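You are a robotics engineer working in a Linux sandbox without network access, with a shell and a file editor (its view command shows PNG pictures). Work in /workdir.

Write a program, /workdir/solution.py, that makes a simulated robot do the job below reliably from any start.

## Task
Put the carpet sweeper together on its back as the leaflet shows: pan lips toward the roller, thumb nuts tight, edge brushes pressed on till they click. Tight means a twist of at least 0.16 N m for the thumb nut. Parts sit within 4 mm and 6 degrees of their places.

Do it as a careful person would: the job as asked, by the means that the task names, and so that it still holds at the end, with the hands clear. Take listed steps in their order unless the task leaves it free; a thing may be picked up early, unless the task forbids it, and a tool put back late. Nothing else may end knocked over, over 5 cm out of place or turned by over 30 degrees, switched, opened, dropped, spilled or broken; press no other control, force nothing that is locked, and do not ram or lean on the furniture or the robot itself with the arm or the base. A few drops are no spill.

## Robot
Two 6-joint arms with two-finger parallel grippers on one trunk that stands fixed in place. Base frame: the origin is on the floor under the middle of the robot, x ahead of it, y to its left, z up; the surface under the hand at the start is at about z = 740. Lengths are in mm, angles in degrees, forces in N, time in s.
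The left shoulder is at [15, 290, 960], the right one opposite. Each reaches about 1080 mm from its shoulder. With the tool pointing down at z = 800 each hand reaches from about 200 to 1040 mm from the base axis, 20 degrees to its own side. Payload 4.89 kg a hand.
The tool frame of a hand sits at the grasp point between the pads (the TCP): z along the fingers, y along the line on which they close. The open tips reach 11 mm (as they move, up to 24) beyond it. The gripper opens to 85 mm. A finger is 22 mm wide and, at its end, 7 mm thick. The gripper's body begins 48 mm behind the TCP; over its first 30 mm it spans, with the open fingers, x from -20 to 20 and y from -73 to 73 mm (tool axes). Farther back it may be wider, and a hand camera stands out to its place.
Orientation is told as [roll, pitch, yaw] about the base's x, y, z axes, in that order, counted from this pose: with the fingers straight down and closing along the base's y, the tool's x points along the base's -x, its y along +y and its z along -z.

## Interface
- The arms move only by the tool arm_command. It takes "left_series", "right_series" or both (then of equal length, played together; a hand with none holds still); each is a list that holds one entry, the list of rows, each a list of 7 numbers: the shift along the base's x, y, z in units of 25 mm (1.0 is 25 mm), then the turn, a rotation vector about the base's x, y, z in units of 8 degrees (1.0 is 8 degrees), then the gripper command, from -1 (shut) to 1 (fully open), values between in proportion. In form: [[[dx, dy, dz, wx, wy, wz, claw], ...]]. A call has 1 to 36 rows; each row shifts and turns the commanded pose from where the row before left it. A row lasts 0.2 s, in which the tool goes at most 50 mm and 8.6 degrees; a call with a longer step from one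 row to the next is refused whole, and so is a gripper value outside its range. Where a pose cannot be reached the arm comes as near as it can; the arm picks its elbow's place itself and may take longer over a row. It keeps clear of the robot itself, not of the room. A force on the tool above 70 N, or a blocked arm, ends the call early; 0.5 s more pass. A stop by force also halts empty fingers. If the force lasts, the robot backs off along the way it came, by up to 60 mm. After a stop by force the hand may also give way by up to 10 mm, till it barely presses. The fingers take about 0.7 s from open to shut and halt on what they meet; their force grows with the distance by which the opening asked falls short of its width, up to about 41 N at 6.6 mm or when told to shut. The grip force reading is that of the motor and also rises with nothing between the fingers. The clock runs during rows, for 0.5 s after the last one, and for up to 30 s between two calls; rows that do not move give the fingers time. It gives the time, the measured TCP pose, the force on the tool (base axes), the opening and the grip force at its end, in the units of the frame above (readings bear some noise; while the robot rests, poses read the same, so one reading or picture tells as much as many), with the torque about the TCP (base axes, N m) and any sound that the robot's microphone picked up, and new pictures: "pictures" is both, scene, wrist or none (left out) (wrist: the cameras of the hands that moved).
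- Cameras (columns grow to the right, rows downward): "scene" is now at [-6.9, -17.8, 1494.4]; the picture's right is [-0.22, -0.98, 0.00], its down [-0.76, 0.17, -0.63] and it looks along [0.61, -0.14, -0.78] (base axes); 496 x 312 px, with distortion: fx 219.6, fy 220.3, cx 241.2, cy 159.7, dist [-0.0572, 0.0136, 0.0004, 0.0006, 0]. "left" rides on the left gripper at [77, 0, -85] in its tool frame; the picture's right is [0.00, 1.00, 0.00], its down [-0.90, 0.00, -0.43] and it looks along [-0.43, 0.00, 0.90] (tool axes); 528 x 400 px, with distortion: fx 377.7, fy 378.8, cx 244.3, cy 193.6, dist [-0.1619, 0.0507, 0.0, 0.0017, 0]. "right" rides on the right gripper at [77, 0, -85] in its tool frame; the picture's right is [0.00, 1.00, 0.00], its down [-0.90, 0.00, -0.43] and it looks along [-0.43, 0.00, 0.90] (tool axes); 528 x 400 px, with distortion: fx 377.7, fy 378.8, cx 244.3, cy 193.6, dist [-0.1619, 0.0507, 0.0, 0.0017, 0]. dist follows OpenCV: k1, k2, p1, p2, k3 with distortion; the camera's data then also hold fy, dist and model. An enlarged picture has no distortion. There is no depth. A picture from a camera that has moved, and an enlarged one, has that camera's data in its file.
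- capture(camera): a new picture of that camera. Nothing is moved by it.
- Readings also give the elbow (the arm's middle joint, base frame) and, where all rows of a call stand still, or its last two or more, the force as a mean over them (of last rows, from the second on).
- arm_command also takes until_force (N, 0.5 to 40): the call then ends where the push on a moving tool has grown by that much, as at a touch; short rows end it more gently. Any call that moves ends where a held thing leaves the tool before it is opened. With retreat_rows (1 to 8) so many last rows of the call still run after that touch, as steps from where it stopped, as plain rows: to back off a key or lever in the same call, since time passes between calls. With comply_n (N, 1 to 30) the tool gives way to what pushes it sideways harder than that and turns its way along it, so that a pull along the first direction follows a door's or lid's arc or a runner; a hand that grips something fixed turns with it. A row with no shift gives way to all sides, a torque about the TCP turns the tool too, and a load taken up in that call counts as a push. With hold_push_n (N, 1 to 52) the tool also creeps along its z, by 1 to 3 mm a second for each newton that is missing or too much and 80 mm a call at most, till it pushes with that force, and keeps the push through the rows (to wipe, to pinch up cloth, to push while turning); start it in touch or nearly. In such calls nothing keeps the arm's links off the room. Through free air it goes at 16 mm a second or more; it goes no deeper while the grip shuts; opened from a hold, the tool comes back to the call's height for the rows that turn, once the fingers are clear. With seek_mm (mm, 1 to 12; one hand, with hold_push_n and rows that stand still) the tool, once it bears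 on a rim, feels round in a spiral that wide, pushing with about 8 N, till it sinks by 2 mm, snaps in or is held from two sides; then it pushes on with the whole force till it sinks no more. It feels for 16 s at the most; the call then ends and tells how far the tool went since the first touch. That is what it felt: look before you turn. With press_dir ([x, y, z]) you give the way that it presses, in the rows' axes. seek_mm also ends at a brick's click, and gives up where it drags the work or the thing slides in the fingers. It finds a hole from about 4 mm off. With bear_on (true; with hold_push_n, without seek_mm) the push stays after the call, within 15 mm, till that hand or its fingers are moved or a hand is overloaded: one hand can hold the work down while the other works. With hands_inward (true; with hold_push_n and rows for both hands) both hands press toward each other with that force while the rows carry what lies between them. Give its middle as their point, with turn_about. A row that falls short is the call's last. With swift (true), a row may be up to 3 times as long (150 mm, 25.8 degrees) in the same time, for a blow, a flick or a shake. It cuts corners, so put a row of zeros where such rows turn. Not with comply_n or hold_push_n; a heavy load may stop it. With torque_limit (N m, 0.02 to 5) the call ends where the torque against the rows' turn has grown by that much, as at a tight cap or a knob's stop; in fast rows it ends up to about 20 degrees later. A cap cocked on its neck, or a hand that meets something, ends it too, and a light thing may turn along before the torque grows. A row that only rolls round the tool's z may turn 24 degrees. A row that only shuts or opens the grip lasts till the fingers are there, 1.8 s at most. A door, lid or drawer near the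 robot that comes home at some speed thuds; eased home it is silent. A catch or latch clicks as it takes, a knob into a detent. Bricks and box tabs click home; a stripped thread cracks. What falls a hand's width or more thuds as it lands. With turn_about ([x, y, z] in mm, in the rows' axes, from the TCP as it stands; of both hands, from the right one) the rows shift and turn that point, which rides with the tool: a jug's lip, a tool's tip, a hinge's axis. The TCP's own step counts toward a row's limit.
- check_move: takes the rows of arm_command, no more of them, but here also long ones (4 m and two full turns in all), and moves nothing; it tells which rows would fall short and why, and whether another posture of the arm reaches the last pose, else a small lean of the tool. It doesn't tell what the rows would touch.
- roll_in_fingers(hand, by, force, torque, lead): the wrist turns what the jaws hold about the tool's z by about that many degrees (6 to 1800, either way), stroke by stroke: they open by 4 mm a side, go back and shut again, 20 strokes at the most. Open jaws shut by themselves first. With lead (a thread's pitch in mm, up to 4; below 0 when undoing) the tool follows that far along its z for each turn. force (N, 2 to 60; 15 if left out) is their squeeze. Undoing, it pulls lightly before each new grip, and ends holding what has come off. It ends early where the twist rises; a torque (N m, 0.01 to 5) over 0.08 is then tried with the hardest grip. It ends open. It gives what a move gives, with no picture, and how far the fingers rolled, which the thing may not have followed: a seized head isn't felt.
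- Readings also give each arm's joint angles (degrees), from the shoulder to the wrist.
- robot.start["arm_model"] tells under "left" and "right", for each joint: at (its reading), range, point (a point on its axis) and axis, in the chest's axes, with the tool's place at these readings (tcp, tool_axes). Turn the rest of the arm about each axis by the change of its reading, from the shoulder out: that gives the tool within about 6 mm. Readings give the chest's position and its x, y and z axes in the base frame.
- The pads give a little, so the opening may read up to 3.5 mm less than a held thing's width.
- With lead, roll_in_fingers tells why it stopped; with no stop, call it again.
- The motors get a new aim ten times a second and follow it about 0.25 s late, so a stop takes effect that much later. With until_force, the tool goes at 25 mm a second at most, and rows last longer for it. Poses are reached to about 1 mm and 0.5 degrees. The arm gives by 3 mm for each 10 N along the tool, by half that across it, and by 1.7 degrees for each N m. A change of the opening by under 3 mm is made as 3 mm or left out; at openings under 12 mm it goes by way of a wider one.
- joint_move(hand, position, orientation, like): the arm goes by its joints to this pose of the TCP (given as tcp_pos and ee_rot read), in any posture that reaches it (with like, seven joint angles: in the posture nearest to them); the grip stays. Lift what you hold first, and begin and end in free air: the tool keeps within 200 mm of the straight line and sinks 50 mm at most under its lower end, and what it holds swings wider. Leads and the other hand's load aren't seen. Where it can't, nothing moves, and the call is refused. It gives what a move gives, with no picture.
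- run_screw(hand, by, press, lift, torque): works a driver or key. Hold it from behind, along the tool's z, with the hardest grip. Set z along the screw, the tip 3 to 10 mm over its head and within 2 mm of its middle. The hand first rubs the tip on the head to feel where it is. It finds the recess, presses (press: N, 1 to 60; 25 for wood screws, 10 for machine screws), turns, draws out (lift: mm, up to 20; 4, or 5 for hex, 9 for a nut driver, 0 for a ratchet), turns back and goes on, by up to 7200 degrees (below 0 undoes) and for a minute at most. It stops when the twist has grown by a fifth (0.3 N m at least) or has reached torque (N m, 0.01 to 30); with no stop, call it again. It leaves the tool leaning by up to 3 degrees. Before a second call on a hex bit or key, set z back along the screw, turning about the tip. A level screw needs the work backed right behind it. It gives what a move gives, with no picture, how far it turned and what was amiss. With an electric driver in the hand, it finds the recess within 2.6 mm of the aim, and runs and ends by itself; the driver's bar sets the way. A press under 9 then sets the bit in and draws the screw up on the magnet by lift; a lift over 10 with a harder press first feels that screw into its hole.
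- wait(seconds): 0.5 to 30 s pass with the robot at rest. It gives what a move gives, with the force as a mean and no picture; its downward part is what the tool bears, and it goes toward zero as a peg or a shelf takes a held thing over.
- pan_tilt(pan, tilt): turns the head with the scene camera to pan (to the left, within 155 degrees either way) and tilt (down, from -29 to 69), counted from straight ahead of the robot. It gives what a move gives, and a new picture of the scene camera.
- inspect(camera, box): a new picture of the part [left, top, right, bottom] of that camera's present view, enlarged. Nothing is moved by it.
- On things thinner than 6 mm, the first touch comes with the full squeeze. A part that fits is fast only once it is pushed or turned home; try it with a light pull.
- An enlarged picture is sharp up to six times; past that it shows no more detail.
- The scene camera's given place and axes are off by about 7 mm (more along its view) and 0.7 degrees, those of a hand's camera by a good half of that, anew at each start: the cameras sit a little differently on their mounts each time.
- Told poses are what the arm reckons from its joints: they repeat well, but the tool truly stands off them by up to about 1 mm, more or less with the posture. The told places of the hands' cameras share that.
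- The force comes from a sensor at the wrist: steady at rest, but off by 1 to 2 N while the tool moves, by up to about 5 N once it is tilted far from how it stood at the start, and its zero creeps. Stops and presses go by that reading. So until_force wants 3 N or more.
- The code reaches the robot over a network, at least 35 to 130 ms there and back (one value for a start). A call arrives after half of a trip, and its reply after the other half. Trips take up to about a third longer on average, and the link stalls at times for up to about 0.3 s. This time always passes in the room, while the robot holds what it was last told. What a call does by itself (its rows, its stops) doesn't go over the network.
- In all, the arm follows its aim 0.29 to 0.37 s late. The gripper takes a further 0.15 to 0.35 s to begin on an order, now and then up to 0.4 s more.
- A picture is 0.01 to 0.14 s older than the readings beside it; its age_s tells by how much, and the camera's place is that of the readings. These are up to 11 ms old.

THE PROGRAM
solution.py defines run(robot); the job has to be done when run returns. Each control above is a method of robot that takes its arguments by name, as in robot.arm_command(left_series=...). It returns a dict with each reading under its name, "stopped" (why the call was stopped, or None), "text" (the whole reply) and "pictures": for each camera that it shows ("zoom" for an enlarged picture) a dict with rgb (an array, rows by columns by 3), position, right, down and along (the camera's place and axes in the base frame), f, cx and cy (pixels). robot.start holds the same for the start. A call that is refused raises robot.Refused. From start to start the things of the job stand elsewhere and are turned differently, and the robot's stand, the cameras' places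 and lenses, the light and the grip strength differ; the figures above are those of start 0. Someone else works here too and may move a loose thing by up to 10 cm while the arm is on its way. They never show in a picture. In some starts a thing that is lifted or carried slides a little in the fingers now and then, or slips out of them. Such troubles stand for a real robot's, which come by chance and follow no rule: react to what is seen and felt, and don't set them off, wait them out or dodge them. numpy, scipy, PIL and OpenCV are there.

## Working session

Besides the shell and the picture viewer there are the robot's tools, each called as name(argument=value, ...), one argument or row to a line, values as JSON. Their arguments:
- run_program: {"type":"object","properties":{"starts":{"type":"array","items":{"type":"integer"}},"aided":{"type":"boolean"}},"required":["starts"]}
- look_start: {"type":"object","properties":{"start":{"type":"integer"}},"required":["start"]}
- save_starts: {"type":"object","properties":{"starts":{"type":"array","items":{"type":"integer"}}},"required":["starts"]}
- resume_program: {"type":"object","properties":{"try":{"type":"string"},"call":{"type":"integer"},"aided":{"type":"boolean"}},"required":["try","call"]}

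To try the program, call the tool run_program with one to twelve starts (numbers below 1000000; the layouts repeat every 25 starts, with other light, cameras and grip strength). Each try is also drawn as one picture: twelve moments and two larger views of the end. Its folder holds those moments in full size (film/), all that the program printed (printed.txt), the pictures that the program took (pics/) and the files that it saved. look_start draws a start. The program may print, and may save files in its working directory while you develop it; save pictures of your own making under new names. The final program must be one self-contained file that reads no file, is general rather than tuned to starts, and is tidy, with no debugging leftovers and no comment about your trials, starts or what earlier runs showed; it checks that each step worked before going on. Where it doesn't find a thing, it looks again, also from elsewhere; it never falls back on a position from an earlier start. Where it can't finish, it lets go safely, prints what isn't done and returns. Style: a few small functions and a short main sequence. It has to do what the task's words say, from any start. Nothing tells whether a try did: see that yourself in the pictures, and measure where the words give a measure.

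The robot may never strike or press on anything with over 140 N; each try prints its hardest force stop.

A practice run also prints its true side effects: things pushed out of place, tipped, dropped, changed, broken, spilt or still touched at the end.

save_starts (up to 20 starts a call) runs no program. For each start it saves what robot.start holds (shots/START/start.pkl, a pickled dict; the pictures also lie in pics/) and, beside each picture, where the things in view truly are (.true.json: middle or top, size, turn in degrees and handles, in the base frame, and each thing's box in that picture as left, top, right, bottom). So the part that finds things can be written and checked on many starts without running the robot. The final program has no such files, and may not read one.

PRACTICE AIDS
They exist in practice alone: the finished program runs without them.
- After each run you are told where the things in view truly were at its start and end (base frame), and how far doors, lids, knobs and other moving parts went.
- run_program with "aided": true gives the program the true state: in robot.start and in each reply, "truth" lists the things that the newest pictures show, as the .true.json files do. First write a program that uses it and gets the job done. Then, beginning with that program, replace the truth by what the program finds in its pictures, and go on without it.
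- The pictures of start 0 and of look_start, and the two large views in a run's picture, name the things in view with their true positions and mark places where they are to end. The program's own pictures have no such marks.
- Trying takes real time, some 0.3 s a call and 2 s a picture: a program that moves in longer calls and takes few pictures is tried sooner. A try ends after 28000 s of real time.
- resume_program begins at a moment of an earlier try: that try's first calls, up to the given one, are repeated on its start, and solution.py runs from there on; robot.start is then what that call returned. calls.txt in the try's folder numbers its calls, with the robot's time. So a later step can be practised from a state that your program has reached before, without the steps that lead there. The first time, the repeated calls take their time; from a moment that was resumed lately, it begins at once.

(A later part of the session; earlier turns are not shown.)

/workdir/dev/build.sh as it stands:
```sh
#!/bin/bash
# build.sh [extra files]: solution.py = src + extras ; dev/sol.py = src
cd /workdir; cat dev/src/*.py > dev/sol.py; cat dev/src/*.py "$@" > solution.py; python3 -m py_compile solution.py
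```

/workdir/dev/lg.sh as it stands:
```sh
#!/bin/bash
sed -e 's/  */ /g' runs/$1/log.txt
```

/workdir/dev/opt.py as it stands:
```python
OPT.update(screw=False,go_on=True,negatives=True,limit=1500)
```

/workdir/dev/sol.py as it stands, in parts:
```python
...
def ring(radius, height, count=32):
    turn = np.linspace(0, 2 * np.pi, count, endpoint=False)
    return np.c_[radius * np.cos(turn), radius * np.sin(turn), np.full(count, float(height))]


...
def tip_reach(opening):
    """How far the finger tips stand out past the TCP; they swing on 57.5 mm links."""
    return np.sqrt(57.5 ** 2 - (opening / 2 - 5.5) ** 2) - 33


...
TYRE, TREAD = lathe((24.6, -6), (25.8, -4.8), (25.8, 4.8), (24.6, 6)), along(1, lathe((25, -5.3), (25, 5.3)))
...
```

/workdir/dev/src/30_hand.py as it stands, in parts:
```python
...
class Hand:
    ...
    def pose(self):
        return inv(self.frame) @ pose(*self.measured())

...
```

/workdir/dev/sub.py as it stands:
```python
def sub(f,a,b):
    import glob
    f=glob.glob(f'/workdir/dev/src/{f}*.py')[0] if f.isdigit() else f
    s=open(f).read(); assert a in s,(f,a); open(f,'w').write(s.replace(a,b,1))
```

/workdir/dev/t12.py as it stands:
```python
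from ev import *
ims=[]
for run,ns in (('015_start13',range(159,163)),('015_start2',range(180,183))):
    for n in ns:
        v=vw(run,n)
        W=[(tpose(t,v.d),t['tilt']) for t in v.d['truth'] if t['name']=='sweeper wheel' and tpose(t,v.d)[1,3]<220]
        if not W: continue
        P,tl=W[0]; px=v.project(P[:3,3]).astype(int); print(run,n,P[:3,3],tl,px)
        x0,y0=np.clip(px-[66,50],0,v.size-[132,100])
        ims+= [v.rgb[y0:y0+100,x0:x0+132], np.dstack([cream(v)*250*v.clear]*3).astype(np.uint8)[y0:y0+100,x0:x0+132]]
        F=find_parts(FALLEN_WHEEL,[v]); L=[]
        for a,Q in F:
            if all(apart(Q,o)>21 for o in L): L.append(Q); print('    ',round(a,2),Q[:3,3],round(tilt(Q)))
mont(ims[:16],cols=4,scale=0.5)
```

```bash
cd /workdir/dev && python3 - <<'EOF'
from sub import sub
sub('70','''        grasp = pose(yaw=spin) @ pose(*kind.grip_point, pitch=lean) @ pose(shift, 0, tip_reach(kind.width) - 4)
''','''        point = pose(*kind.grip_point, pitch=lean)
        grasp = pose(yaw=spin) @ (point @ pose(shift) if kind.round else pose(shift) @ point) @ pose(z=tip_reach(kind.width) - 4)
''')
sub('50','[(cream, ring(19.5, 6))]','[(cream, ring(19.5, 6)), (black, TYRE[TYRE[:, 0] < -20])]')
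EOF
cd .. && dev/build.sh dev/hook.py dev/opt.py && cd dev && python3 smoke.py 2>&1 | cut -c1-150 | tail -n 4 && python3 t12.py
```

```text
wiper strip lying flat 140.5 right (array([-40. ,  -0. ,  21.7,   0. ,   0. ,  -0. ]), array([-113.7, -257.6,  -20.8,    0. ,    0. ,   70. ]), np.flo
wiper strip 21.5 right (array([ 0. , -0. , 28.4,  0. ,  0. ,  0. ]), array([-150. ,  -20.1,   65.1,   45. ,    0. ,    0. ]), np.float64(0.0), array([
wiper strip 24.8 right (array([ 0. ,  0. , 28.4,  0. ,  0. ,  0. ]), array([-150. ,   20.1,   65.1,  -45. ,    0. ,    0. ]), np.float64(0.0), array([
axle cover 28.1 right (array([-42. ,  -0. ,  20.2,   0. ,   0. ,   0. ]), array([-192.2,  123. ,  -22.3,    0. ,    0. ,   40. ]), np.float64(0.0), ar
015_start13 159 [  0.6 160.4 -22.4] 58 [345 242]
     0.7 [  0.6 365.6 -30.5] 34
     0.78 [ 82.6 357.1 -21.4] 88
     0.9 [ -0.2 159.8 -22.4] 26
015_start13 160 [  0.1 160.7 -24. ] 58 [321 127]
     0.17 [  0.1 160.9 -22.1] 37
015_start13 161 [  0.1 160.7 -24. ] 58 [123 245]
     0.29 [ -0.4 161.5 -22. ] 33
015_start13 162 [  0.1 160.7 -24. ] 58 [24 59]
     0.88 [  0.2 158.5 -24.9] 25
015_start2 180 [  6.1 171.9 -21. ] 90 [535 234]
015_start2 181 [  6.1 171.9 -21. ] 90 [314 327]
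     0.77 [ -7.9 363.2 -12.6] 92
015_start2 182 [  6.1 171.9 -21. ] 90 [255 159]
     0.55 [  4.8 172.2 -16. ] 1
     1.02 [ -5.6 358.9 -27.6] 28
     1.03 [ 79.6 363.7 -19.6] 84
```

run_program(
  starts=[1,27,36,5,6,9,10,14],
  aided=true,
)

```text
start 1: the program ran to its end; ended at 889 s after 472 calls; force stops 0; side effects: none; picture: runs/016_start1/film.png
truly, at the start (base frame, mm): dust pan middle [718.0, -545.0, 760.0], turned -114.0 degrees; dust pan middle [534.0, -472.0, 769.0], turned -104.0 degrees; brush roller middle [447.0, -446.0, 780.0], turned -104.0 degrees; sweeper wheel middle [775.0, 149.0, 780.0], turned -104.0 degrees; sweeper wheel middle [752.0, 52.0, 780.0], turned -104.0 degrees; sweeper wheel middle [693.0, 169.0, 780.0], turned -104.0 degrees; sweeper wheel middle [669.0, 72.0, 780.0], turned -104.0 degrees; axle cover middle [593.0, 141.0, 760.0], turned -14.0 degrees; axle cover middle [515.0, 160.0, 760.0], turned -14.0 degrees; wiper strip middle [368.0, -432.0, 767.0], turned -104.0 degrees; thumb nut middle [637.0, 28.0, 755.0], turned 103.0 degrees; thumb nut middle [403.0, -81.0, 751.0], turned -166.0 degrees; thumb nut middle [455.0, 137.0, 751.0], turned 177.0 degrees; thumb nut middle [423.0, 2.0, 751.0], turned 19.0 degrees; edge brush middle [464.0, -59.0, 763.0], turned 69.0 degrees; edge brush middle [402.0, -193.0, 763.0], turned -140.0 degrees
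truly, at the end (base frame, mm): dust pan middle [560.0, -170.0, 773.0], turned 76.0 degrees; dust pan middle [681.0, -199.0, 773.0], turned -104.0 degrees; brush roller middle [621.0, -184.0, 783.0], turned -104.0 degrees; sweeper wheel middle [610.0, -77.0, 783.0], turned -104.0 degrees; sweeper wheel middle [561.0, -276.0, 783.0], turned -104.0 degrees; sweeper wheel middle [680.0, -93.0, 783.0], turned -104.0 degrees; sweeper wheel middle [631.0, -293.0, 783.0], turned -104.0 degrees; axle cover middle [646.0, -85.0, 794.0], turned 76.0 degrees; axle cover middle [597.0, -283.0, 794.0], turned 76.0 degrees; wiper strip middle [713.0, -207.0, 791.0], turned -104.0 degrees; thumb nut middle [563.0, -64.0, 807.0], turned 8.0 degrees; thumb nut middle [678.0, -304.0, 807.0], turned -171.0 degrees; thumb nut middle [515.0, -264.0, 807.0], turned 178.0 degrees; thumb nut middle [727.0, -104.0, 807.0], turned 8.0 degrees; edge brush middle [613.0, -30.0, 795.0], turned 159.0 degrees; edge brush middle [543.0, -318.0, 795.0], turned -51.0 degrees
fitted 18 mishaps 1 real 2364

start 27: the program ran to its end; ended at 870 s after 487 calls; force stops 0; side effects: none; picture: runs/016_start27/film.png
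truly, at the start (base frame, mm): dust pan middle [733.0, -493.0, 766.0], turned -26.0 degrees; dust pan middle [568.0, -416.0, 769.0], turned 75.0 degrees; brush roller middle [470.0, -428.0, 780.0], turned -98.0 degrees; sweeper wheel middle [735.0, 198.0, 780.0], turned -98.0 degrees; sweeper wheel middle [722.0, 99.0, 780.0], turned -98.0 degrees; sweeper wheel middle [651.0, 209.0, 780.0], turned -98.0 degrees; sweeper wheel middle [638.0, 110.0, 780.0], turned -98.0 degrees; axle cover middle [555.0, 171.0, 760.0], turned -8.0 degrees; axle cover middle [475.0, 182.0, 760.0], turned -8.0 degrees; wiper strip middle [389.0, -422.0, 767.0], turned -98.0 degrees; thumb nut middle [394.0, -11.0, 751.0], turned 51.0 degrees; thumb nut middle [462.0, -12.0, 755.0], turned -177.0 degrees; thumb nut middle [430.0, 233.0, 751.0], turned -131.0 degrees; thumb nut middle [379.0, -109.0, 746.0], turned 86.0 degrees; edge brush middle [354.0, -240.0, 752.0], turned 64.0 degrees; edge brush middle [465.0, -117.0, 763.0], turned 111.0 degrees
truly, at the end (base frame, mm): dust pan middle [676.0, -158.0, 773.0], turned -98.0 degrees; dust pan middle [554.0, -140.0, 773.0], turned 82.0 degrees; brush roller middle [616.0, -149.0, 783.0], turned -98.0 degrees; sweeper wheel middle [593.0, -42.0, 783.0], turned -98.0 degrees; sweeper wheel middle [637.0, -256.0, 783.0], turned -98.0 degrees; sweeper wheel middle [664.0, -52.0, 783.0], turned -98.0 degrees; sweeper wheel middle [565.0, -246.0, 783.0], turned -98.0 degrees; axle cover middle [630.0, -48.0, 794.0], turned 82.0 degrees; axle cover middle [601.0, -250.0, 794.0], turned -98.0 degrees; wiper strip middle [709.0, -160.0, 799.0], turned -98.0 degrees; thumb nut middle [712.0, -58.0, 807.0], turned 52.0 degrees; thumb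 nut middle [685.0, -262.0, 807.0], turned -163.0 degrees; thumb nut middle [546.0, -36.0, 807.0], turned -135.0 degrees; thumb nut middle [518.0, -240.0, 807.0], turned 86.0 degrees; edge brush middle [552.0, -290.0, 795.0], turned 17.0 degrees; edge brush middle [679.0, -8.0, 795.0], turned -158.0 degrees
fitted 18 mishaps 1 real 2263

start 36: the program ran to its end; ended at 805 s after 463 calls; force stops 0; side effects: none; picture: runs/016_start36/film.png
truly, at the start (base frame, mm): dust pan middle [881.0, -409.0, 764.0], turned -140.0 degrees; dust pan middle [670.0, -336.0, 769.0], turned -93.0 degrees; brush roller middle [580.0, -327.0, 780.0], turned -93.0 degrees; sweeper wheel middle [793.0, 318.0, 780.0], turned -93.0 degrees; sweeper wheel middle [788.0, 218.0, 780.0], turned -93.0 degrees; sweeper wheel middle [708.0, 323.0, 780.0], turned -93.0 degrees; sweeper wheel middle [703.0, 223.0, 780.0], turned -93.0 degrees; axle cover middle [615.0, 277.0, 760.0], turned -3.0 degrees; axle cover middle [536.0, 281.0, 760.0], turned -3.0 degrees; wiper strip middle [500.0, -328.0, 767.0], turned -93.0 degrees; thumb nut middle [478.0, 168.0, 751.0], turned 180.0 degrees; thumb nut middle [477.0, 267.0, 746.0], turned 77.0 degrees; thumb nut middle [517.0, 142.0, 755.0], turned -93.0 degrees; thumb nut middle [493.0, 94.0, 755.0], turned 105.0 degrees; edge brush middle [575.0, 6.0, 763.0], turned 70.0 degrees; edge brush middle [478.0, -26.0, 763.0], turned 44.0 degrees
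truly, at the end (base frame, mm): dust pan middle [640.0, -34.0, 773.0], turned 87.0 degrees; dust pan middle [764.0, -41.0, 773.0], turned -93.0 degrees; brush roller middle [702.0, -38.0, 783.0], turned -93.0 degrees; sweeper wheel middle [744.0, 64.0, 783.0], turned -93.0 degrees; sweeper wheel middle [661.0, -138.0, 783.0], turned -93.0 degrees; sweeper wheel middle [671.0, 68.0, 783.0], turned -93.0 degrees; sweeper wheel middle [732.0, -141.0, 783.0], turned -93.0 degrees; axle cover middle [697.0, -140.0, 794.0], turned 87.0 degrees; axle cover middle [709.0, 66.0, 794.0], turned -93.0 degrees; wiper strip middle [797.0, -42.0, 791.0], turned -93.0 degrees; thumb nut middle [791.0, 61.0, 807.0], turned 179.0 degrees; thumb nut middle [780.0, -144.0, 807.0], turned 73.0 degrees; thumb nut middle [624.0, 70.0, 807.0], turned -93.0 degrees; thumb nut middle [613.0, -135.0, 807.0], turned 65.0 degrees; edge brush middle [666.0, 113.0, 795.0], turned 162.0 degrees; edge brush middle [754.0, 108.0, 795.0], turned 135.0 degrees
fitted 18 mishaps 0 real 2024

start 5: the program ran to its end; ended at 1501 s after 812 calls; force stops 0; side effects: none; picture: runs/016_start5/film.png
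truly, at the start (base frame, mm): dust pan middle [764.0, -246.0, 766.0], turned -11.0 degrees; dust pan middle [590.0, -252.0, 769.0], turned -91.0 degrees; brush roller middle [500.0, -245.0, 780.0], turned -91.0 degrees; sweeper wheel middle [695.0, 405.0, 780.0], turned -91.0 degrees; sweeper wheel middle [693.0, 305.0, 780.0], turned -91.0 degrees; sweeper wheel middle [611.0, 407.0, 780.0], turned -91.0 degrees; sweeper wheel middle [608.0, 307.0, 780.0], turned -91.0 degrees; axle cover middle [519.0, 360.0, 760.0], turned -1.0 degrees; axle cover middle [439.0, 362.0, 760.0], turned -1.0 degrees; wiper strip middle [419.0, -248.0, 767.0], turned -91.0 degrees; thumb nut middle [691.0, 231.0, 755.0], turned -85.0 degrees; thumb nut middle [465.0, 225.0, 755.0], turned 87.0 degrees; thumb nut middle [483.0, 143.0, 755.0], turned 103.0 degrees; thumb nut middle [385.0, 287.0, 752.0], turned 167.0 degrees; edge brush middle [389.0, -99.0, 763.0], turned -179.0 degrees; edge brush middle [382.0, -182.0, 763.0], turned -75.0 degrees
truly, at the end (base frame, mm): dust pan middle [675.0, 45.0, 773.0], turned -91.0 degrees; dust pan middle [552.0, 48.0, 773.0], turned 89.0 degrees; brush roller middle [614.0, 48.0, 783.0], turned -91.0 degrees; sweeper wheel middle [580.0, 151.0, 783.0], turned -91.0 degrees; sweeper wheel middle [652.0, 150.0, 783.0], turned -91.0 degrees; sweeper wheel middle [576.0, -55.0, 783.0], turned -91.0 degrees; sweeper wheel middle [648.0, -56.0, 783.0], turned -91.0 degrees; axle cover middle [613.0, -56.0, 794.0], turned 89.0 degrees; axle cover middle [615.0, 150.0, 794.0], turned 89.0 degrees; wiper strip middle [709.0, 45.0, 791.0], turned -91.0 degrees; thumb nut middle [528.0, -54.0, 807.0], turned -159.0 degrees; thumb nut middle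 [696.0, -58.0, 807.0], turned 87.0 degrees; thumb nut middle [483.0, 143.0, 755.0], turned 103.0 degrees; thumb nut middle [385.0, 287.0, 751.0], turned 166.0 degrees; edge brush middle [389.0, -99.0, 763.0], turned -179.0 degrees; edge brush middle [382.0, -182.0, 763.0], turned -75.0 degrees
FAILED thumb nut
TIMEOUT
fitted 12 mishaps 15 real 2470

start 6: the program ran to its end; ended at 1501 s after 1119 calls; force stops 0; side effects: cs wheel is still touched; picture: runs/016_start6/film.png
truly, at the start (base frame, mm): dust pan middle [789.0, -332.0, 766.0], turned 16.0 degrees; dust pan middle [610.0, -323.0, 769.0], turned -87.0 degrees; brush roller middle [519.0, -323.0, 780.0], turned -87.0 degrees; sweeper wheel middle [663.0, 341.0, 780.0], turned -87.0 degrees; sweeper wheel middle [669.0, 241.0, 780.0], turned -87.0 degrees; sweeper wheel middle [579.0, 336.0, 780.0], turned -87.0 degrees; sweeper wheel middle [584.0, 237.0, 780.0], turned -87.0 degrees; axle cover middle [491.0, 282.0, 760.0], turned 3.0 degrees; axle cover middle [411.0, 277.0, 760.0], turned 3.0 degrees; wiper strip middle [439.0, -332.0, 767.0], turned -87.0 degrees; thumb nut middle [358.0, 143.0, 746.0], turned -60.0 degrees; thumb nut middle [476.0, 116.0, 755.0], turned 16.0 degrees; thumb nut middle [432.0, 99.0, 755.0], turned 1.0 degrees; thumb nut middle [409.0, 55.0, 755.0], turned -91.0 degrees; edge brush middle [394.0, -7.0, 763.0], turned 43.0 degrees; edge brush middle [472.0, -57.0, 763.0], turned 132.0 degrees
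truly, at the end (base frame, mm): dust pan middle [672.0, -20.0, 773.0], turned -87.0 degrees; dust pan middle [548.0, -27.0, 773.0], turned 93.0 degrees; brush roller middle [610.0, -22.0, 783.0], turned -87.0 degrees; sweeper wheel middle [651.0, -122.0, 783.0], turned -87.0 degrees; sweeper wheel middle [653.0, 182.0, 775.0], turned -177.0 degrees; sweeper wheel middle [680.0, -294.0, 775.0], turned -87.0 degrees; sweeper wheel middle [652.0, -125.0, 838.0], turned -87.0 degrees; axle cover middle [491.0, 282.0, 760.0], turned 3.0 degrees; axle cover middle [411.0, 277.0, 760.0], turned 3.0 degrees; wiper strip middle [705.0, -18.0, 791.0], turned -87.0 degrees; thumb nut middle [358.0, 143.0, 746.0], turned -60.0 degrees; thumb nut middle [476.0, 116.0, 755.0], turned 16.0 degrees; thumb nut middle [432.0, 99.0, 755.0], turned 1.0 degrees; thumb nut middle [409.0, 55.0, 755.0], turned -91.0 degrees; edge brush middle [394.0, -7.0, 763.0], turned 43.0 degrees; edge brush middle [472.0, -57.0, 763.0], turned 132.0 degrees
TIMEOUT
fitted 4 mishaps 1 real 5616

start 9: the program ran to its end; ended at 1503 s after 871 calls; force stops 0; side effects: none; picture: runs/016_start9/film.png
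truly, at the start (base frame, mm): dust pan middle [818.0, -301.0, 769.0], turned 82.0 degrees; dust pan middle [681.0, -271.0, 769.0], turned -89.0 degrees; brush roller middle [590.0, -268.0, 780.0], turned -89.0 degrees; sweeper wheel middle [755.0, 391.0, 780.0], turned -89.0 degrees; sweeper wheel middle [758.0, 291.0, 780.0], turned -89.0 degrees; sweeper wheel middle [670.0, 389.0, 780.0], turned -89.0 degrees; sweeper wheel middle [673.0, 289.0, 780.0], turned -89.0 degrees; axle cover middle [581.0, 337.0, 760.0], turned 1.0 degrees; axle cover middle [501.0, 336.0, 760.0], turned 1.0 degrees; wiper strip middle [510.0, -274.0, 767.0], turned -89.0 degrees; thumb nut middle [732.0, 224.0, 755.0], turned -124.0 degrees; thumb nut middle [444.0, 271.0, 746.0], turned 32.0 degrees; thumb nut middle [516.0, 195.0, 755.0], turned -155.0 degrees; thumb nut middle [472.0, 118.0, 755.0], turned -54.0 degrees; edge brush middle [517.0, 16.0, 763.0], turned -106.0 degrees; edge brush middle [449.0, -185.0, 752.0], turned -100.0 degrees
truly, at the end (base frame, mm): dust pan middle [629.0, 29.0, 773.0], turned 91.0 degrees; dust pan middle [750.0, 30.0, 773.0], turned -89.0 degrees; brush roller middle [690.0, 30.0, 783.0], turned -89.0 degrees; sweeper wheel middle [724.0, 133.0, 783.0], turned -88.0 degrees; sweeper wheel middle [657.0, -75.0, 783.0], turned -89.0 degrees; sweeper wheel middle [652.0, 131.0, 783.0], turned -89.0 degrees; sweeper wheel middle [728.0, -73.0, 783.0], turned -89.0 degrees; axle cover middle [687.0, 132.0, 794.0], turned 91.0 degrees; axle cover middle [691.0, -74.0, 794.0], turned 91.0 degrees; wiper strip middle [785.0, 31.0, 791.0], turned -89.0 degrees; thumb nut middle [538.0, 152.0, 755.0], turned 158.0 degrees; thumb nut middle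 [772.0, 134.0, 807.0], turned 158.0 degrees; thumb nut middle [776.0, -72.0, 807.0], turned -156.0 degrees; thumb nut middle [608.0, -76.0, 807.0], turned -51.0 degrees; edge brush middle [517.0, 16.0, 763.0], turned -106.0 degrees; edge brush middle [449.0, -185.0, 752.0], turned -100.0 degrees
TIMEOUT
fitted 13 mishaps 12 real 2882

start 10: the program ran to its end; ended at 1503 s after 1011 calls; force stops 0; side effects: cs nut on the floor; picture: runs/016_start10/film.png
truly, at the start (base frame, mm): dust pan middle [689.0, -436.0, 769.0], turned 74.0 degrees; dust pan middle [572.0, -390.0, 769.0], turned -94.0 degrees; brush roller middle [482.0, -378.0, 780.0], turned -94.0 degrees; sweeper wheel middle [708.0, 262.0, 780.0], turned -94.0 degrees; sweeper wheel middle [701.0, 162.0, 780.0], turned -94.0 degrees; sweeper wheel middle [624.0, 268.0, 780.0], turned -94.0 degrees; sweeper wheel middle [616.0, 168.0, 780.0], turned -94.0 degrees; axle cover middle [530.0, 225.0, 760.0], turned -4.0 degrees; axle cover middle [450.0, 230.0, 760.0], turned -4.0 degrees; wiper strip middle [401.0, -378.0, 767.0], turned -94.0 degrees; thumb nut middle [607.0, 113.0, 755.0], turned 78.0 degrees; thumb nut middle [397.0, 15.0, 755.0], turned 26.0 degrees; thumb nut middle [419.0, 76.0, 755.0], turned 86.0 degrees; thumb nut middle [386.0, 120.0, 746.0], turned -167.0 degrees; edge brush middle [477.0, -98.0, 763.0], turned -32.0 degrees; edge brush middle [336.0, -355.0, 752.0], turned -110.0 degrees
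truly, at the end (base frame, mm): dust pan middle [671.0, -98.0, 773.0], turned -94.0 degrees; dust pan middle [550.0, -89.0, 773.0], turned 86.0 degrees; brush roller middle [611.0, -94.0, 783.0], turned -94.0 degrees; sweeper wheel middle [567.0, -193.0, 783.0], turned -94.0 degrees; sweeper wheel middle [639.0, -199.0, 783.0], turned -94.0 degrees; sweeper wheel middle [654.0, 7.0, 783.0], turned -94.0 degrees; sweeper wheel middle [582.0, 12.0, 783.0], turned -94.0 degrees; axle cover middle [618.0, 10.0, 794.0], turned 86.0 degrees; axle cover middle [604.0, -196.0, 794.0], turned -94.0 degrees; wiper strip middle [705.0, -100.0, 791.0], turned -94.0 degrees; thumb nut middle [687.0, -201.0, 807.0], turned -68.0 degrees; thumb nut middle [419.0, 76.0, 755.0], turned 86.0 degrees; thumb nut middle [682.0, -201.0, 819.0], turned -164.0 degrees; edge brush middle [478.0, -98.0, 763.0], turned -32.0 degrees; edge brush middle [336.0, -355.0, 752.0], turned -110.0 degrees; edge brush middle [404.0, -147.0, 763.0], turned 137.0 degrees
TIMEOUT
fitted 10 mishaps 6 real 4065

start 14: the program ran to its end; ended at 832 s after 459 calls; force stops 1, the hardest at 120 N; side effects: none; picture: runs/016_start14/film.png
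truly, at the start (base frame, mm): dust pan middle [748.0, -363.0, 768.0], turned 55.0 degrees; dust pan middle [599.0, -343.0, 769.0], turned -90.0 degrees; brush roller middle [509.0, -339.0, 780.0], turned -90.0 degrees; sweeper wheel middle [685.0, 317.0, 780.0], turned -90.0 degrees; sweeper wheel middle [685.0, 217.0, 780.0], turned -90.0 degrees; sweeper wheel middle [600.0, 317.0, 780.0], turned -90.0 degrees; sweeper wheel middle [600.0, 217.0, 780.0], turned -90.0 degrees; axle cover middle [510.0, 266.0, 760.0], turned 0.0 degrees; axle cover middle [430.0, 265.0, 760.0], turned 0.0 degrees; wiper strip middle [429.0, -345.0, 767.0], turned -90.0 degrees; thumb nut middle [475.0, 126.0, 755.0], turned -90.0 degrees; thumb nut middle [697.0, 146.0, 755.0], turned -106.0 degrees; thumb nut middle [373.0, 116.0, 751.0], turned -94.0 degrees; thumb nut middle [418.0, 43.0, 755.0], turned -123.0 degrees; edge brush middle [412.0, -20.0, 763.0], turned 143.0 degrees; edge brush middle [491.0, -113.0, 763.0], turned 82.0 degrees
truly, at the end (base frame, mm): dust pan middle [676.0, -42.0, 773.0], turned -90.0 degrees; dust pan middle [552.0, -43.0, 773.0], turned 90.0 degrees; brush roller middle [614.0, -44.0, 783.0], turned -90.0 degrees; sweeper wheel middle [649.0, 60.0, 783.0], turned -89.0 degrees; sweeper wheel middle [577.0, 59.0, 783.0], turned -90.0 degrees; sweeper wheel middle [651.0, -146.0, 783.0], turned -89.0 degrees; sweeper wheel middle [579.0, -147.0, 783.0], turned -89.0 degrees; axle cover middle [615.0, 59.0, 794.0], turned 90.0 degrees; axle cover middle [616.0, -146.0, 794.0], turned -90.0 degrees; wiper strip middle [709.0, -43.0, 791.0], turned -90.0 degrees; thumb nut middle [531.0, -147.0, 807.0], turned -90.0 degrees; thumb nut middle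 [698.0, 60.0, 807.0], turned 156.0 degrees; thumb nut middle [530.0, 59.0, 807.0], turned -67.0 degrees; thumb nut middle [699.0, -146.0, 807.0], turned -119.0 degrees; edge brush middle [657.0, 105.0, 795.0], turned 82.0 degrees; edge brush middle [569.0, 104.0, 795.0], turned 172.0 degrees
fitted 18 mishaps 0 real 2059
```

```bash
cd /workdir && cp -r dev/src dev/src_v2; echo == 14; dev/lg.sh 016_start14 | grep -B5 -A5 "passed its limit" | cut -c1-200; echo == 27; dev/lg.sh 016_start27 | awk '/examine.*wiper/{f=1} /DONE wiper/{print; exit} f' | cut -c1-200;  dev/lg.sh 016_start27 | grep -B3 MISHAP | cut -c1-200; echo == 1; dev/lg.sh 016_start1 | grep -B3 MISHAP | cut -c1-200; echo NEG; for s in 1 27 36 5 6 9 10 14; do dev/lg.sh 016_start$s | grep -v "refine" | grep -A1 NEGATIVE | grep examine | cut -c1-150 | sed "s/^/$s /"; done
```

```text
== 14
758/421 * l [-0.1 116.3 27.6 -0.1 0 0.2] w 0.00 F [-5 3.1 21.2]
762/423 * r touch [-45 -147.9 40.8 0.1 -0.2 0] w 0.00 F [0.8 0.2 1]
763/424 * r touch [-45 -147.9 40.9 0.1 -0.2 0] w 0.00 F [1 0.3 0.3]
763/424 touch 1.12
765/425 * r [-43.6 -147.7 40.4 0.1 0.1 0] w 0.00 F [-5.7 -2.4 30.3]
766/426 * r heard: snap | the force on the tool passed its limit at 120 N (the readings are from after the stop) [-43.9 -147.6 39.6 0.1 0.2 0] w 0.00 F [-0.8 -0.3 2.1]
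769/428 press_on None
769/428 DONE edge brush [-44 -148 1.5]
778/433 refine edge brush (v115,v116) 7 0.22 1.69 1.71
778/433 examine right v116 edge brush [-123.5 -68.9 -30.9] -> ([-122.6 -69.1 -29.7 1.1 -1.3 151.9]) err[-0.1 0.1 0.9] tilt0
778/433 plan Plan(6,right,edge brush,part[-122.6 -69.1 -29.7 0 0 0],grasp[-3.5 0 13 0 0 0],seat[-44 148 1.5 0 0 90])
== 27
236/132 examine right v48 wiper strip [-186.6 -301.1 -29.6] -> ([-185.8 -301.1 -26.2 0.3 -0.3 90.1],[-185.8 -301.1 -26.2 -89.7 -0.3 90.1]) err[0.3 0.3 -0.7] tilt0
236/132 plan Plan(10,right,wiper strip,part[-185.8 -301.1 -26.2 0 0 90.1],grasp[-25 0 28.4 0 0 180],seat[95.2 0 -2 0 0 90])
243/135 took wiper strip w 2.80
247/137 in_hand v48 [0 0 0 0 0 0] 
250/139 * r touch [95.5 -24.9 37.4 -0.1 0.1 -89.9] w 2.80 F [-0.6 0.5 -0.8]
251/140 * r touch [95.5 -25.2 36.7 -0.1 0.2 -89.9] w 2.80 F [0.1 0.5 -0.8]
254/142 * r touch [95.7 -25.1 36.8 -0.1 0.1 -89.9] w 2.80 F [-0.3 0 -0.1]
255/143 * r touch [95.7 -25.2 36.8 0.2 -0.1 -89.9] w 2.80 F [-1.2 0.7 0.3]
257/145 * r touch [96 -24 38.2 0.2 -0.1 -90] w 2.80 F [-0.6 0.4 -0.3]
258/146 * r touch [95.8 -24.6 36.5 0.2 -0.1 -90] w 2.80 F [-0.2 0.3 -0.3]
259/147 * r touch [96.1 -24.5 36.3 -0.3 -0.1 -90] w 2.80 F [-1 -0.4 0.1]
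261/149 * r touch [95.5 -23 37.4 -0.3 -0.1 -90] w 2.80 F [-0.3 0.2 -0.3]
262/150 * r touch [94.7 -23.2 35.9 0.2 0 -89.9] w 2.80 F [0.1 -0.5 0.2]
263/151 * r touch [94.8 -23 35.3 0.2 -0.1 -90] w 2.80 F [0.4 0.8 -0.4]
263/151 insert True [-0.3 2 8.9]
271/157 refine wiper strip (v49,v50) 1 0.44
276/161 refine wiper strip (v51,v52) 1 0.51
276/161 seen_at v52 [93.8 1.9 0.6 0.6 -2.2 91.4] err[-1.3 -0.1 -5.9] tilt8
276/161 DONE wiper strip [95.2 0 -2]
121/69 refine dust pan (v28,v29) 4 0.20 0.27 0.27
121/69 examine right v29 dust pan [-9.9 -270.2 -24.9] -> ([-10.2 -269.5 -24.6 -1.4 0.2 -97.4]) err[-0.6 1.4 -1.1] tilt0
121/69 plan Plan(1,right,dust pan,part[-10.2 -269.5 -24.6 0 0 -97.4],grasp[0 0 23.9 0 0 180],seat[-61.2 0 -20 0 0 -90])
129/72 MISHAP the dust pan is not between the fingers right [-10.4 -269.1 -0.6 -0.1 0.1 82.8] w 0.00
== 1
208/110 plan Plan(1,right,wiper strip,part[-186.8 -300.4 -26.1 0 0 90.1],grasp[0 0 28.4 0 0 180],seat[95.2 0 -2 0 0 90])
216/113 took wiper strip w 2.80
219/115 * r the held thing left the tool [-122.6 -231.5 89.3 0 -0.3 -90.1] w 0.00 F [-0.2 -0.3 0]
219/115 MISHAP stopped in row 4 (right hand): the held thing left the tool; right [-122.6 -231.5 89.3 0 -0.3 -90.1] w 0.00
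NEG
1 86/47 examine right v22 dust pan [134.1 -320.7 -36.1] -> () err[-46.4 7 -3] tilt0
1 93/51 examine right v24 dust pan [-124.4 -451.8 -35.6] -> () 
1 286/152 examine right v52 wheel [-130.1 -244.6 -12.7] -> () 
1 500/271 examine right v84 thumb nut [-95.9 -249.2 -32.7] -> () 
1 505/275 examine right v86 thumb nut [-96.9 -293.6 -32.7] -> () 
27 82/47 examine right v22 dust pan [-125.2 -446 -33.1] -> () 
36 80/47 examine right v22 dust pan [210.1 -365.6 -33.3] -> ([199.5 -361.6 -29.8 7 -0.3 43.3]) err[-1.5 -1.5 -2.4] tilt10
36 86/51 examine right v24 dust pan [-123 -443.4 -34.7] -> () 
36 225/130 examine right v44 wheel [-124.7 -306.2 -17.8] -> () 
36 229/134 examine right v46 wheel [-126.7 -244.9 -15.2] -> () 
36 420/251 examine right v78 thumb nut [-94.7 -255.5 -33.1] -> () 
5 84/47 examine right v22 dust pan [-137.4 -460.4 -5.8] -> () 
5 285/155 examine left v52 wheel [72.8 358.9 -13.8] -> ([75.2 359.3 -14 0 0 180]) err[0.3 -0.5 -1.6] tilt11
5 290/159 examine left v54 wheel [58.8 321.8 -14.5] -> ([74.7 359.3 -12.8 -0.3 0 -179.9],[74.7 359.3 -12.8 -92.1 82.4 178]) err[-0.2 -0.4 -0.4] tilt11
5 495/281 examine right v88 thumb nut [-95.1 -246.7 -32.6] -> () 
6 84/47 examine right v22 dust pan [-119.2 -475.2 -34.7] -> () 
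6 89/51 examine right v24 dust pan [-129.3 -444.4 -29.2] -> () 
6 240/130 examine left v44 wheel [73.2 259.2 -14.7] -> () err[0.8 0.7 -1.4] tilt11
6 250/135 examine right v46 wheel [-126.7 -244.2 -14.1] -> () 
6 254/139 examine right v48 wheel [-123.6 -305.7 -16.4] -> () 
6 262/143 examine right v50 wheel [-121.9 -353.2 -15.6] -> () 
9 81/47 examine right v22 dust pan [-122 -458 -34.4] -> () 
9 442/262 examine right v80 thumb nut [-95.2 -248.2 -32.6] -> () 
10 81/47 examine right v22 dust pan [-120.5 -462.7 -33.9] -> () 
10 651/470 examine right v84 wheel [-125.3 -249.8 -17.1] -> () 
14 84/47 examine right v22 dust pan [-123.9 -470.4 -23.3] -> () 
14 227/122 examine right v42 wheel [-46.9 -258.4 -5.4] -> () 
14 421/238 examine right v74 thumb nut [-96 -288.1 -31.1] -> () 
14 426/242 examine right v76 thumb nut [-95.8 -258.6 -33.1] -> () 
```

```bash
cd /workdir && echo == 5; dev/lg.sh 016_start5 | grep -v "refine" | grep -B4 -A12 -m2 MISHAP | cut -c1-190 | head -n 36; echo == 9; dev/lg.sh 016_start9 | grep -v "refine" | grep -B4 -A8 -m2 MISHAP | cut -c1-190 | head -n 30;  echo == 6; dev/lg.sh 016_start6 | grep -B12 -A12 -m1 MISHAP | cut -c1-190 | head -n 30
```

```text
== 5
122/69 examine right v29 dust pan [-15.8 -299.7 -26.5] -> ([-12 -299.8 -23.7 -0.1 0.2 90]) 
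122/69 plan Plan(7,right,dust pan,part[-12 -299.8 -23.7 0 0 90],grasp[0 0 23.9 0 0 180],seat[-61.2 0 -20 0 0 -90])
127/71 * r touch [-12 -300.1 13.4 0.1 0 -89.9] w 68.50 F [0 -0.2 0.4]
129/72 * r touch [-11.7 -300.2 13.1 0.3 0.1 -89.9] w 68.50 F [-0.5 0.3 2.9]
129/72 MISHAP something is in the fingers' way right [-11.7 -300.2 13.1 0.3 0.1 -89.9] w 68.50
151/86 survey v35 dust pan [-137 -460 -6]t11 [54 -299 -25]t2
160/91 examine right v37 dust pan [-137.4 -460.4 -5.8] -> () 
166/95 examine right v39 dust pan [53.5 -299.1 -24.7] -> ([54.4 -299.6 -23.5 -0.9 0.2 92.3]) err[-0.1 0.1 -0.6] tilt0
166/95 plan Plan(58,right,dust pan,part[54.4 -299.6 -23.5 0 0 92.3],grasp[-6.5 0 22.5 0 24 180],seat[-61.2 0 -20 0 0 -90])
176/99 took dust pan w 56.10
183/102 in_hand v40 [-0.5 0 -0.8 0 0 0] err[0 -0.6 -0.7] tilt0
188/104 insert True [0.3 -0.5 0.2]
200/110 seen_at v42 [-60.8 0.1 -19.3 -1.4 -0.1 -90] err[-0.3 -0.4 -0.4] tilt0
200/110 DONE dust pan [-61.2 0 -20]
208/114 examine right v44 brush roller [-105.2 -296 -14.5] -> ([-105.9 -295.1 -13 0 0.3 90]) err[-0.1 -0.2 -1.1] tilt11
208/114 plan Plan(37,right,brush roller,part[-105.9 -295.1 -13 0 0 90],grasp[-7 0 15.6 0 -24 0],seat[0 0 -10 0 0 90])
217/118 took brush roller w 50.00
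--
585/335 plan Plan(3,left,thumb nut,part[-233.2 234.6 -41 0 35.8 -178.7],grasp[-4.3 0 20.4 0 12 180],seat[84 103 14 0 0 -180])
588/336 * l left hand out of reach, approached as far as the arm can: row 8 (row 8: the arm would meet the robot's body; short by 38.0 mm and 0.0 degrees) [-256.5 234.4 88 -0.1 -23.7 1.3] w 
589/337 * l left hand out of reach, approached as far as the arm can: row 1 (row 1: the arm would meet the robot's body; short by 3.0 mm and 0.0 degrees) [-256.5 234.4 87 -0.1 -23.6 1.2] w 3
590/338 * l left hand out of reach, approached as far as the arm can: row 1 (row 1: the arm would meet the robot's body; short by 4.0 mm and 0.0 degrees) [-256.8 234.4 86.1 -0.1 -23.6 1.2] w
592/339 MISHAP the thumb nut is not between the fingers left [-256.7 234.4 86.1 -0.1 -23.6 1.2] w 0.00
619/354 survey v106 thumb nut [-133 92 -33]t37 [-95 -247 -33]t27 [-9 -59 11]t42 [-1 -33 -3]t95 [89 -14 13]t48
632/359 examine left v108 thumb nut [89 -13.9 13.1] -> () 
638/363 examine left v110 thumb nut [-8.9 -59.5 10.6] -> () 
644/367 examine left v112 thumb nut [-1.1 -33 -2.8] -> () 
650/371 examine left v114 thumb nut [-133.3 92.4 -33.1] -> ([-133.1 93.6 -37.5 -1 2.2 -31]) err[-1.4 0 -0.1] tilt0
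650/371 plan Plan(-6,left,thumb nut,part[-133.1 93.6 -37.5 0 0 0],grasp[0 0 20.7 0 0 0],seat[84 103 14 0 0 0])
659/374 MISHAP the thumb nut is not between the fingers left [-137.3 93.1 80.7 0.1 -0.2 -0.2] w 0.00
686/389 survey v120 thumb nut [-95 -247 -33]t27 [-133 94 -38]t4 [-234 233 -42]t21 [100 -46 4]t36 [-13 63 12]t30 [148 -39 -31]t36 [68 47 28]t38
700/394 examine left v122 thumb nut [67.6 47.3 28.2] -> () 
706/398 examine left v124 thumb nut [-13.3 63.1 12.4] -> () 
712/402 examine left v126 thumb nut [-132.6 93.8 -38.4] -> ([-133.2 93.4 -37.6 1.9 0.4 87.2]) err[-1.4 -0.1 -0.2] tilt0
712/402 plan Plan(-6,left,thumb nut,part[-133.2 93.4 -37.6 0 0 0],grasp[0 0 20.7 0 0 0],seat[84 103 14 0 0 0])
== 9
156/87 examine right v34 brush roller [-105.1 -295.6 -15] -> ([-106 -294.5 -13.8 0 0.1 90]) err[0 0 -1.3] tilt11
156/87 plan Plan(4,right,brush roller,part[-106 -294.5 -13.8 0 0 90],grasp[0 0 17.1 0 0 0],seat[0 0 -10 0 0 90])
164/90 took brush roller w 49.60
165/91 * r the held thing left the tool [-107.8 -294.6 48.4 0 0.2 90] w 30.80 F [0.5 -0.1 -0.3]
165/91 MISHAP stopped in row 4 (right hand): the held thing left the tool; right [-107.8 -294.6 48.4 0 0.2 90] w 30.80
189/106 survey v40 brush roller [-106 -297 -15]t1
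198/111 examine right v42 brush roller [-105.7 -297 -15] -> ([-106.5 -294.5 -13.5 0 0.2 90]) err[-0.5 0 -1] tilt11
198/111 plan Plan(4,right,brush roller,part[-106.5 -294.5 -13.5 0 0 90],grasp[0 0 17.1 0 0 180],seat[0 0 -10 0 0 90])
206/114 took brush roller w 50.00
210/116 in_hand v42 [0 0 0 0 0 0] 
213/118 * r touch [0.8 -0.1 15.6 -0.1 0.2 -90.1] w 50.00 F [0.1 0 1.3]
214/119 * r touch [0.7 -0.2 15.4 0.1 0.1 -90.1] w 50.00 F [0 -0.3 1.5]
214/119 insert True [0.7 -0.2 8.3]
--
534/315 took thumb nut w 21.20
539/318 in_hand v93 [1.5 0 -0.9 0 0.5 0] err[-0.1 -0.1 -3.6] tilt1
542/320 insert True [0.3 0 0.2]
556/330 seen_at v97 [86.9 101.9 12.8 -21.6 34.3 -68.5] err[-0.1 -0.5 -2.6] tilt40
556/330 MISHAP the thumb nut is not in its seat left [83.8 102.9 99.2 0.1 0.1 50.1] w 85.20
579/344 survey v103 thumb nut [44 197 -33]t36 [-95 -248 -33]t26 [84 103 14]t0 [100 87 -33]t36 [115 128 -33]t29 [-72 456 -39]t34 [140 93 -43]t41 [-27 456 -19]t121 [0 480 -39]t37
591/349 examine left v105 thumb nut [84 103 14] -> ([87.4 101.6 12.7 -17 37.2 -59.3]) err[0.4 -0.7 -2.7] tilt40
591/349 plan Plan(110,left,thumb nut,part[87.4 101.6 12.7 0 40.4 -32.4],grasp[-8.2 0 19 0 -24 0],seat[84 103 14 0 0 0])
601/353 took thumb nut w 22.80
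605/356 in_hand v106 [-0.6 0 -2.2 0 0 0] err[2.1 -0.6 -4.4] tilt1
607/358 insert True [0.4 0.1 0.5]
622/368 seen_at v110 [76.8 102.4 13.1 13.2 41.2 -130.2] err[-0.3 -0.1 -2.3] tilt42
622/368 MISHAP the thumb nut is not in its seat left [84.7 102.7 98.7 -0.2 -0.1 -49.9] w 85.20
== 6
272/148 examine left v52 wheel [73.4 359.1 -15.6] -> ([72.2 359.7 -11.9 -0.6 0 179.4]) err[-0.8 1.1 1.3] tilt11
272/148 plan Plan(-4,left,wheel,part[72.2 359.7 -11.9 0 0 179.4],grasp[0 0 34.5 0 0 180],seat[36 -103 -10 0 0 -180])
279/151 took wheel w 12.10
284/154 refine wheel (v53) 1 0.30
284/154 in_hand v53 [1.1 0 -1.2 0 0 0] err[0.7 -0.5 0.5] tilt12
288/156 * l touch [34.7 -103.6 25.6 -0.2 0.1 0] w 12.10 F [0.6 -0.4 1.5]
288/156 insert True [-0.2 -0.7 -0.1]
296/162 refine wheel (v54,v55) 1
296/162 refine wheel (v54,v55) 7
303/166 refine wheel (v56,v57) 1
303/166 refine wheel (v56,v57) 3
303/166 seen_at v57 None err[1.7 0 0.2] tilt11
303/166 MISHAP the wheel is not in its seat left [36.4 -103.2 75 0.1 -0.2 50.1] w 85.10
327/180 survey v63 wheel [-11 259 -15]t3 [-11 359 -19]t3 [-89 -330 -17]t0 [73 259 -15]t2 [-127 -244 -14]t16 [-124 -306 -16]t13 [-122 -353 -16]t15 [36 -103 -10]t0 [-57 72 28]t4
327/180 survey v63 fallen wheel [-75 67 18]t29 [-8 256 -27]t30 [-6 357 -22]t90 [51 12 14]t25 [80 263 -23]t80 [36 43 30]t26
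336/184 refine wheel (v64,v65) 1
336/184 refine fallen wheel (v64,v65) 1
336/184 examine right v65 fallen wheel [-75.3 67.2 17.8] -> () 
341/188 refine wheel (v66,v67) 1
341/188 refine fallen wheel (v66,v67) 1
341/188 examine right v67 fallen wheel [50.8 11.8 14.4] -> () 
346/192 refine wheel (v68,v69) 1
346/192 refine fallen wheel (v68,v69) 1
346/192 examine right v69 fallen wheel [36 42.7 30.2] -> () 
353/196 refine wheel (v70,v71) 1
```

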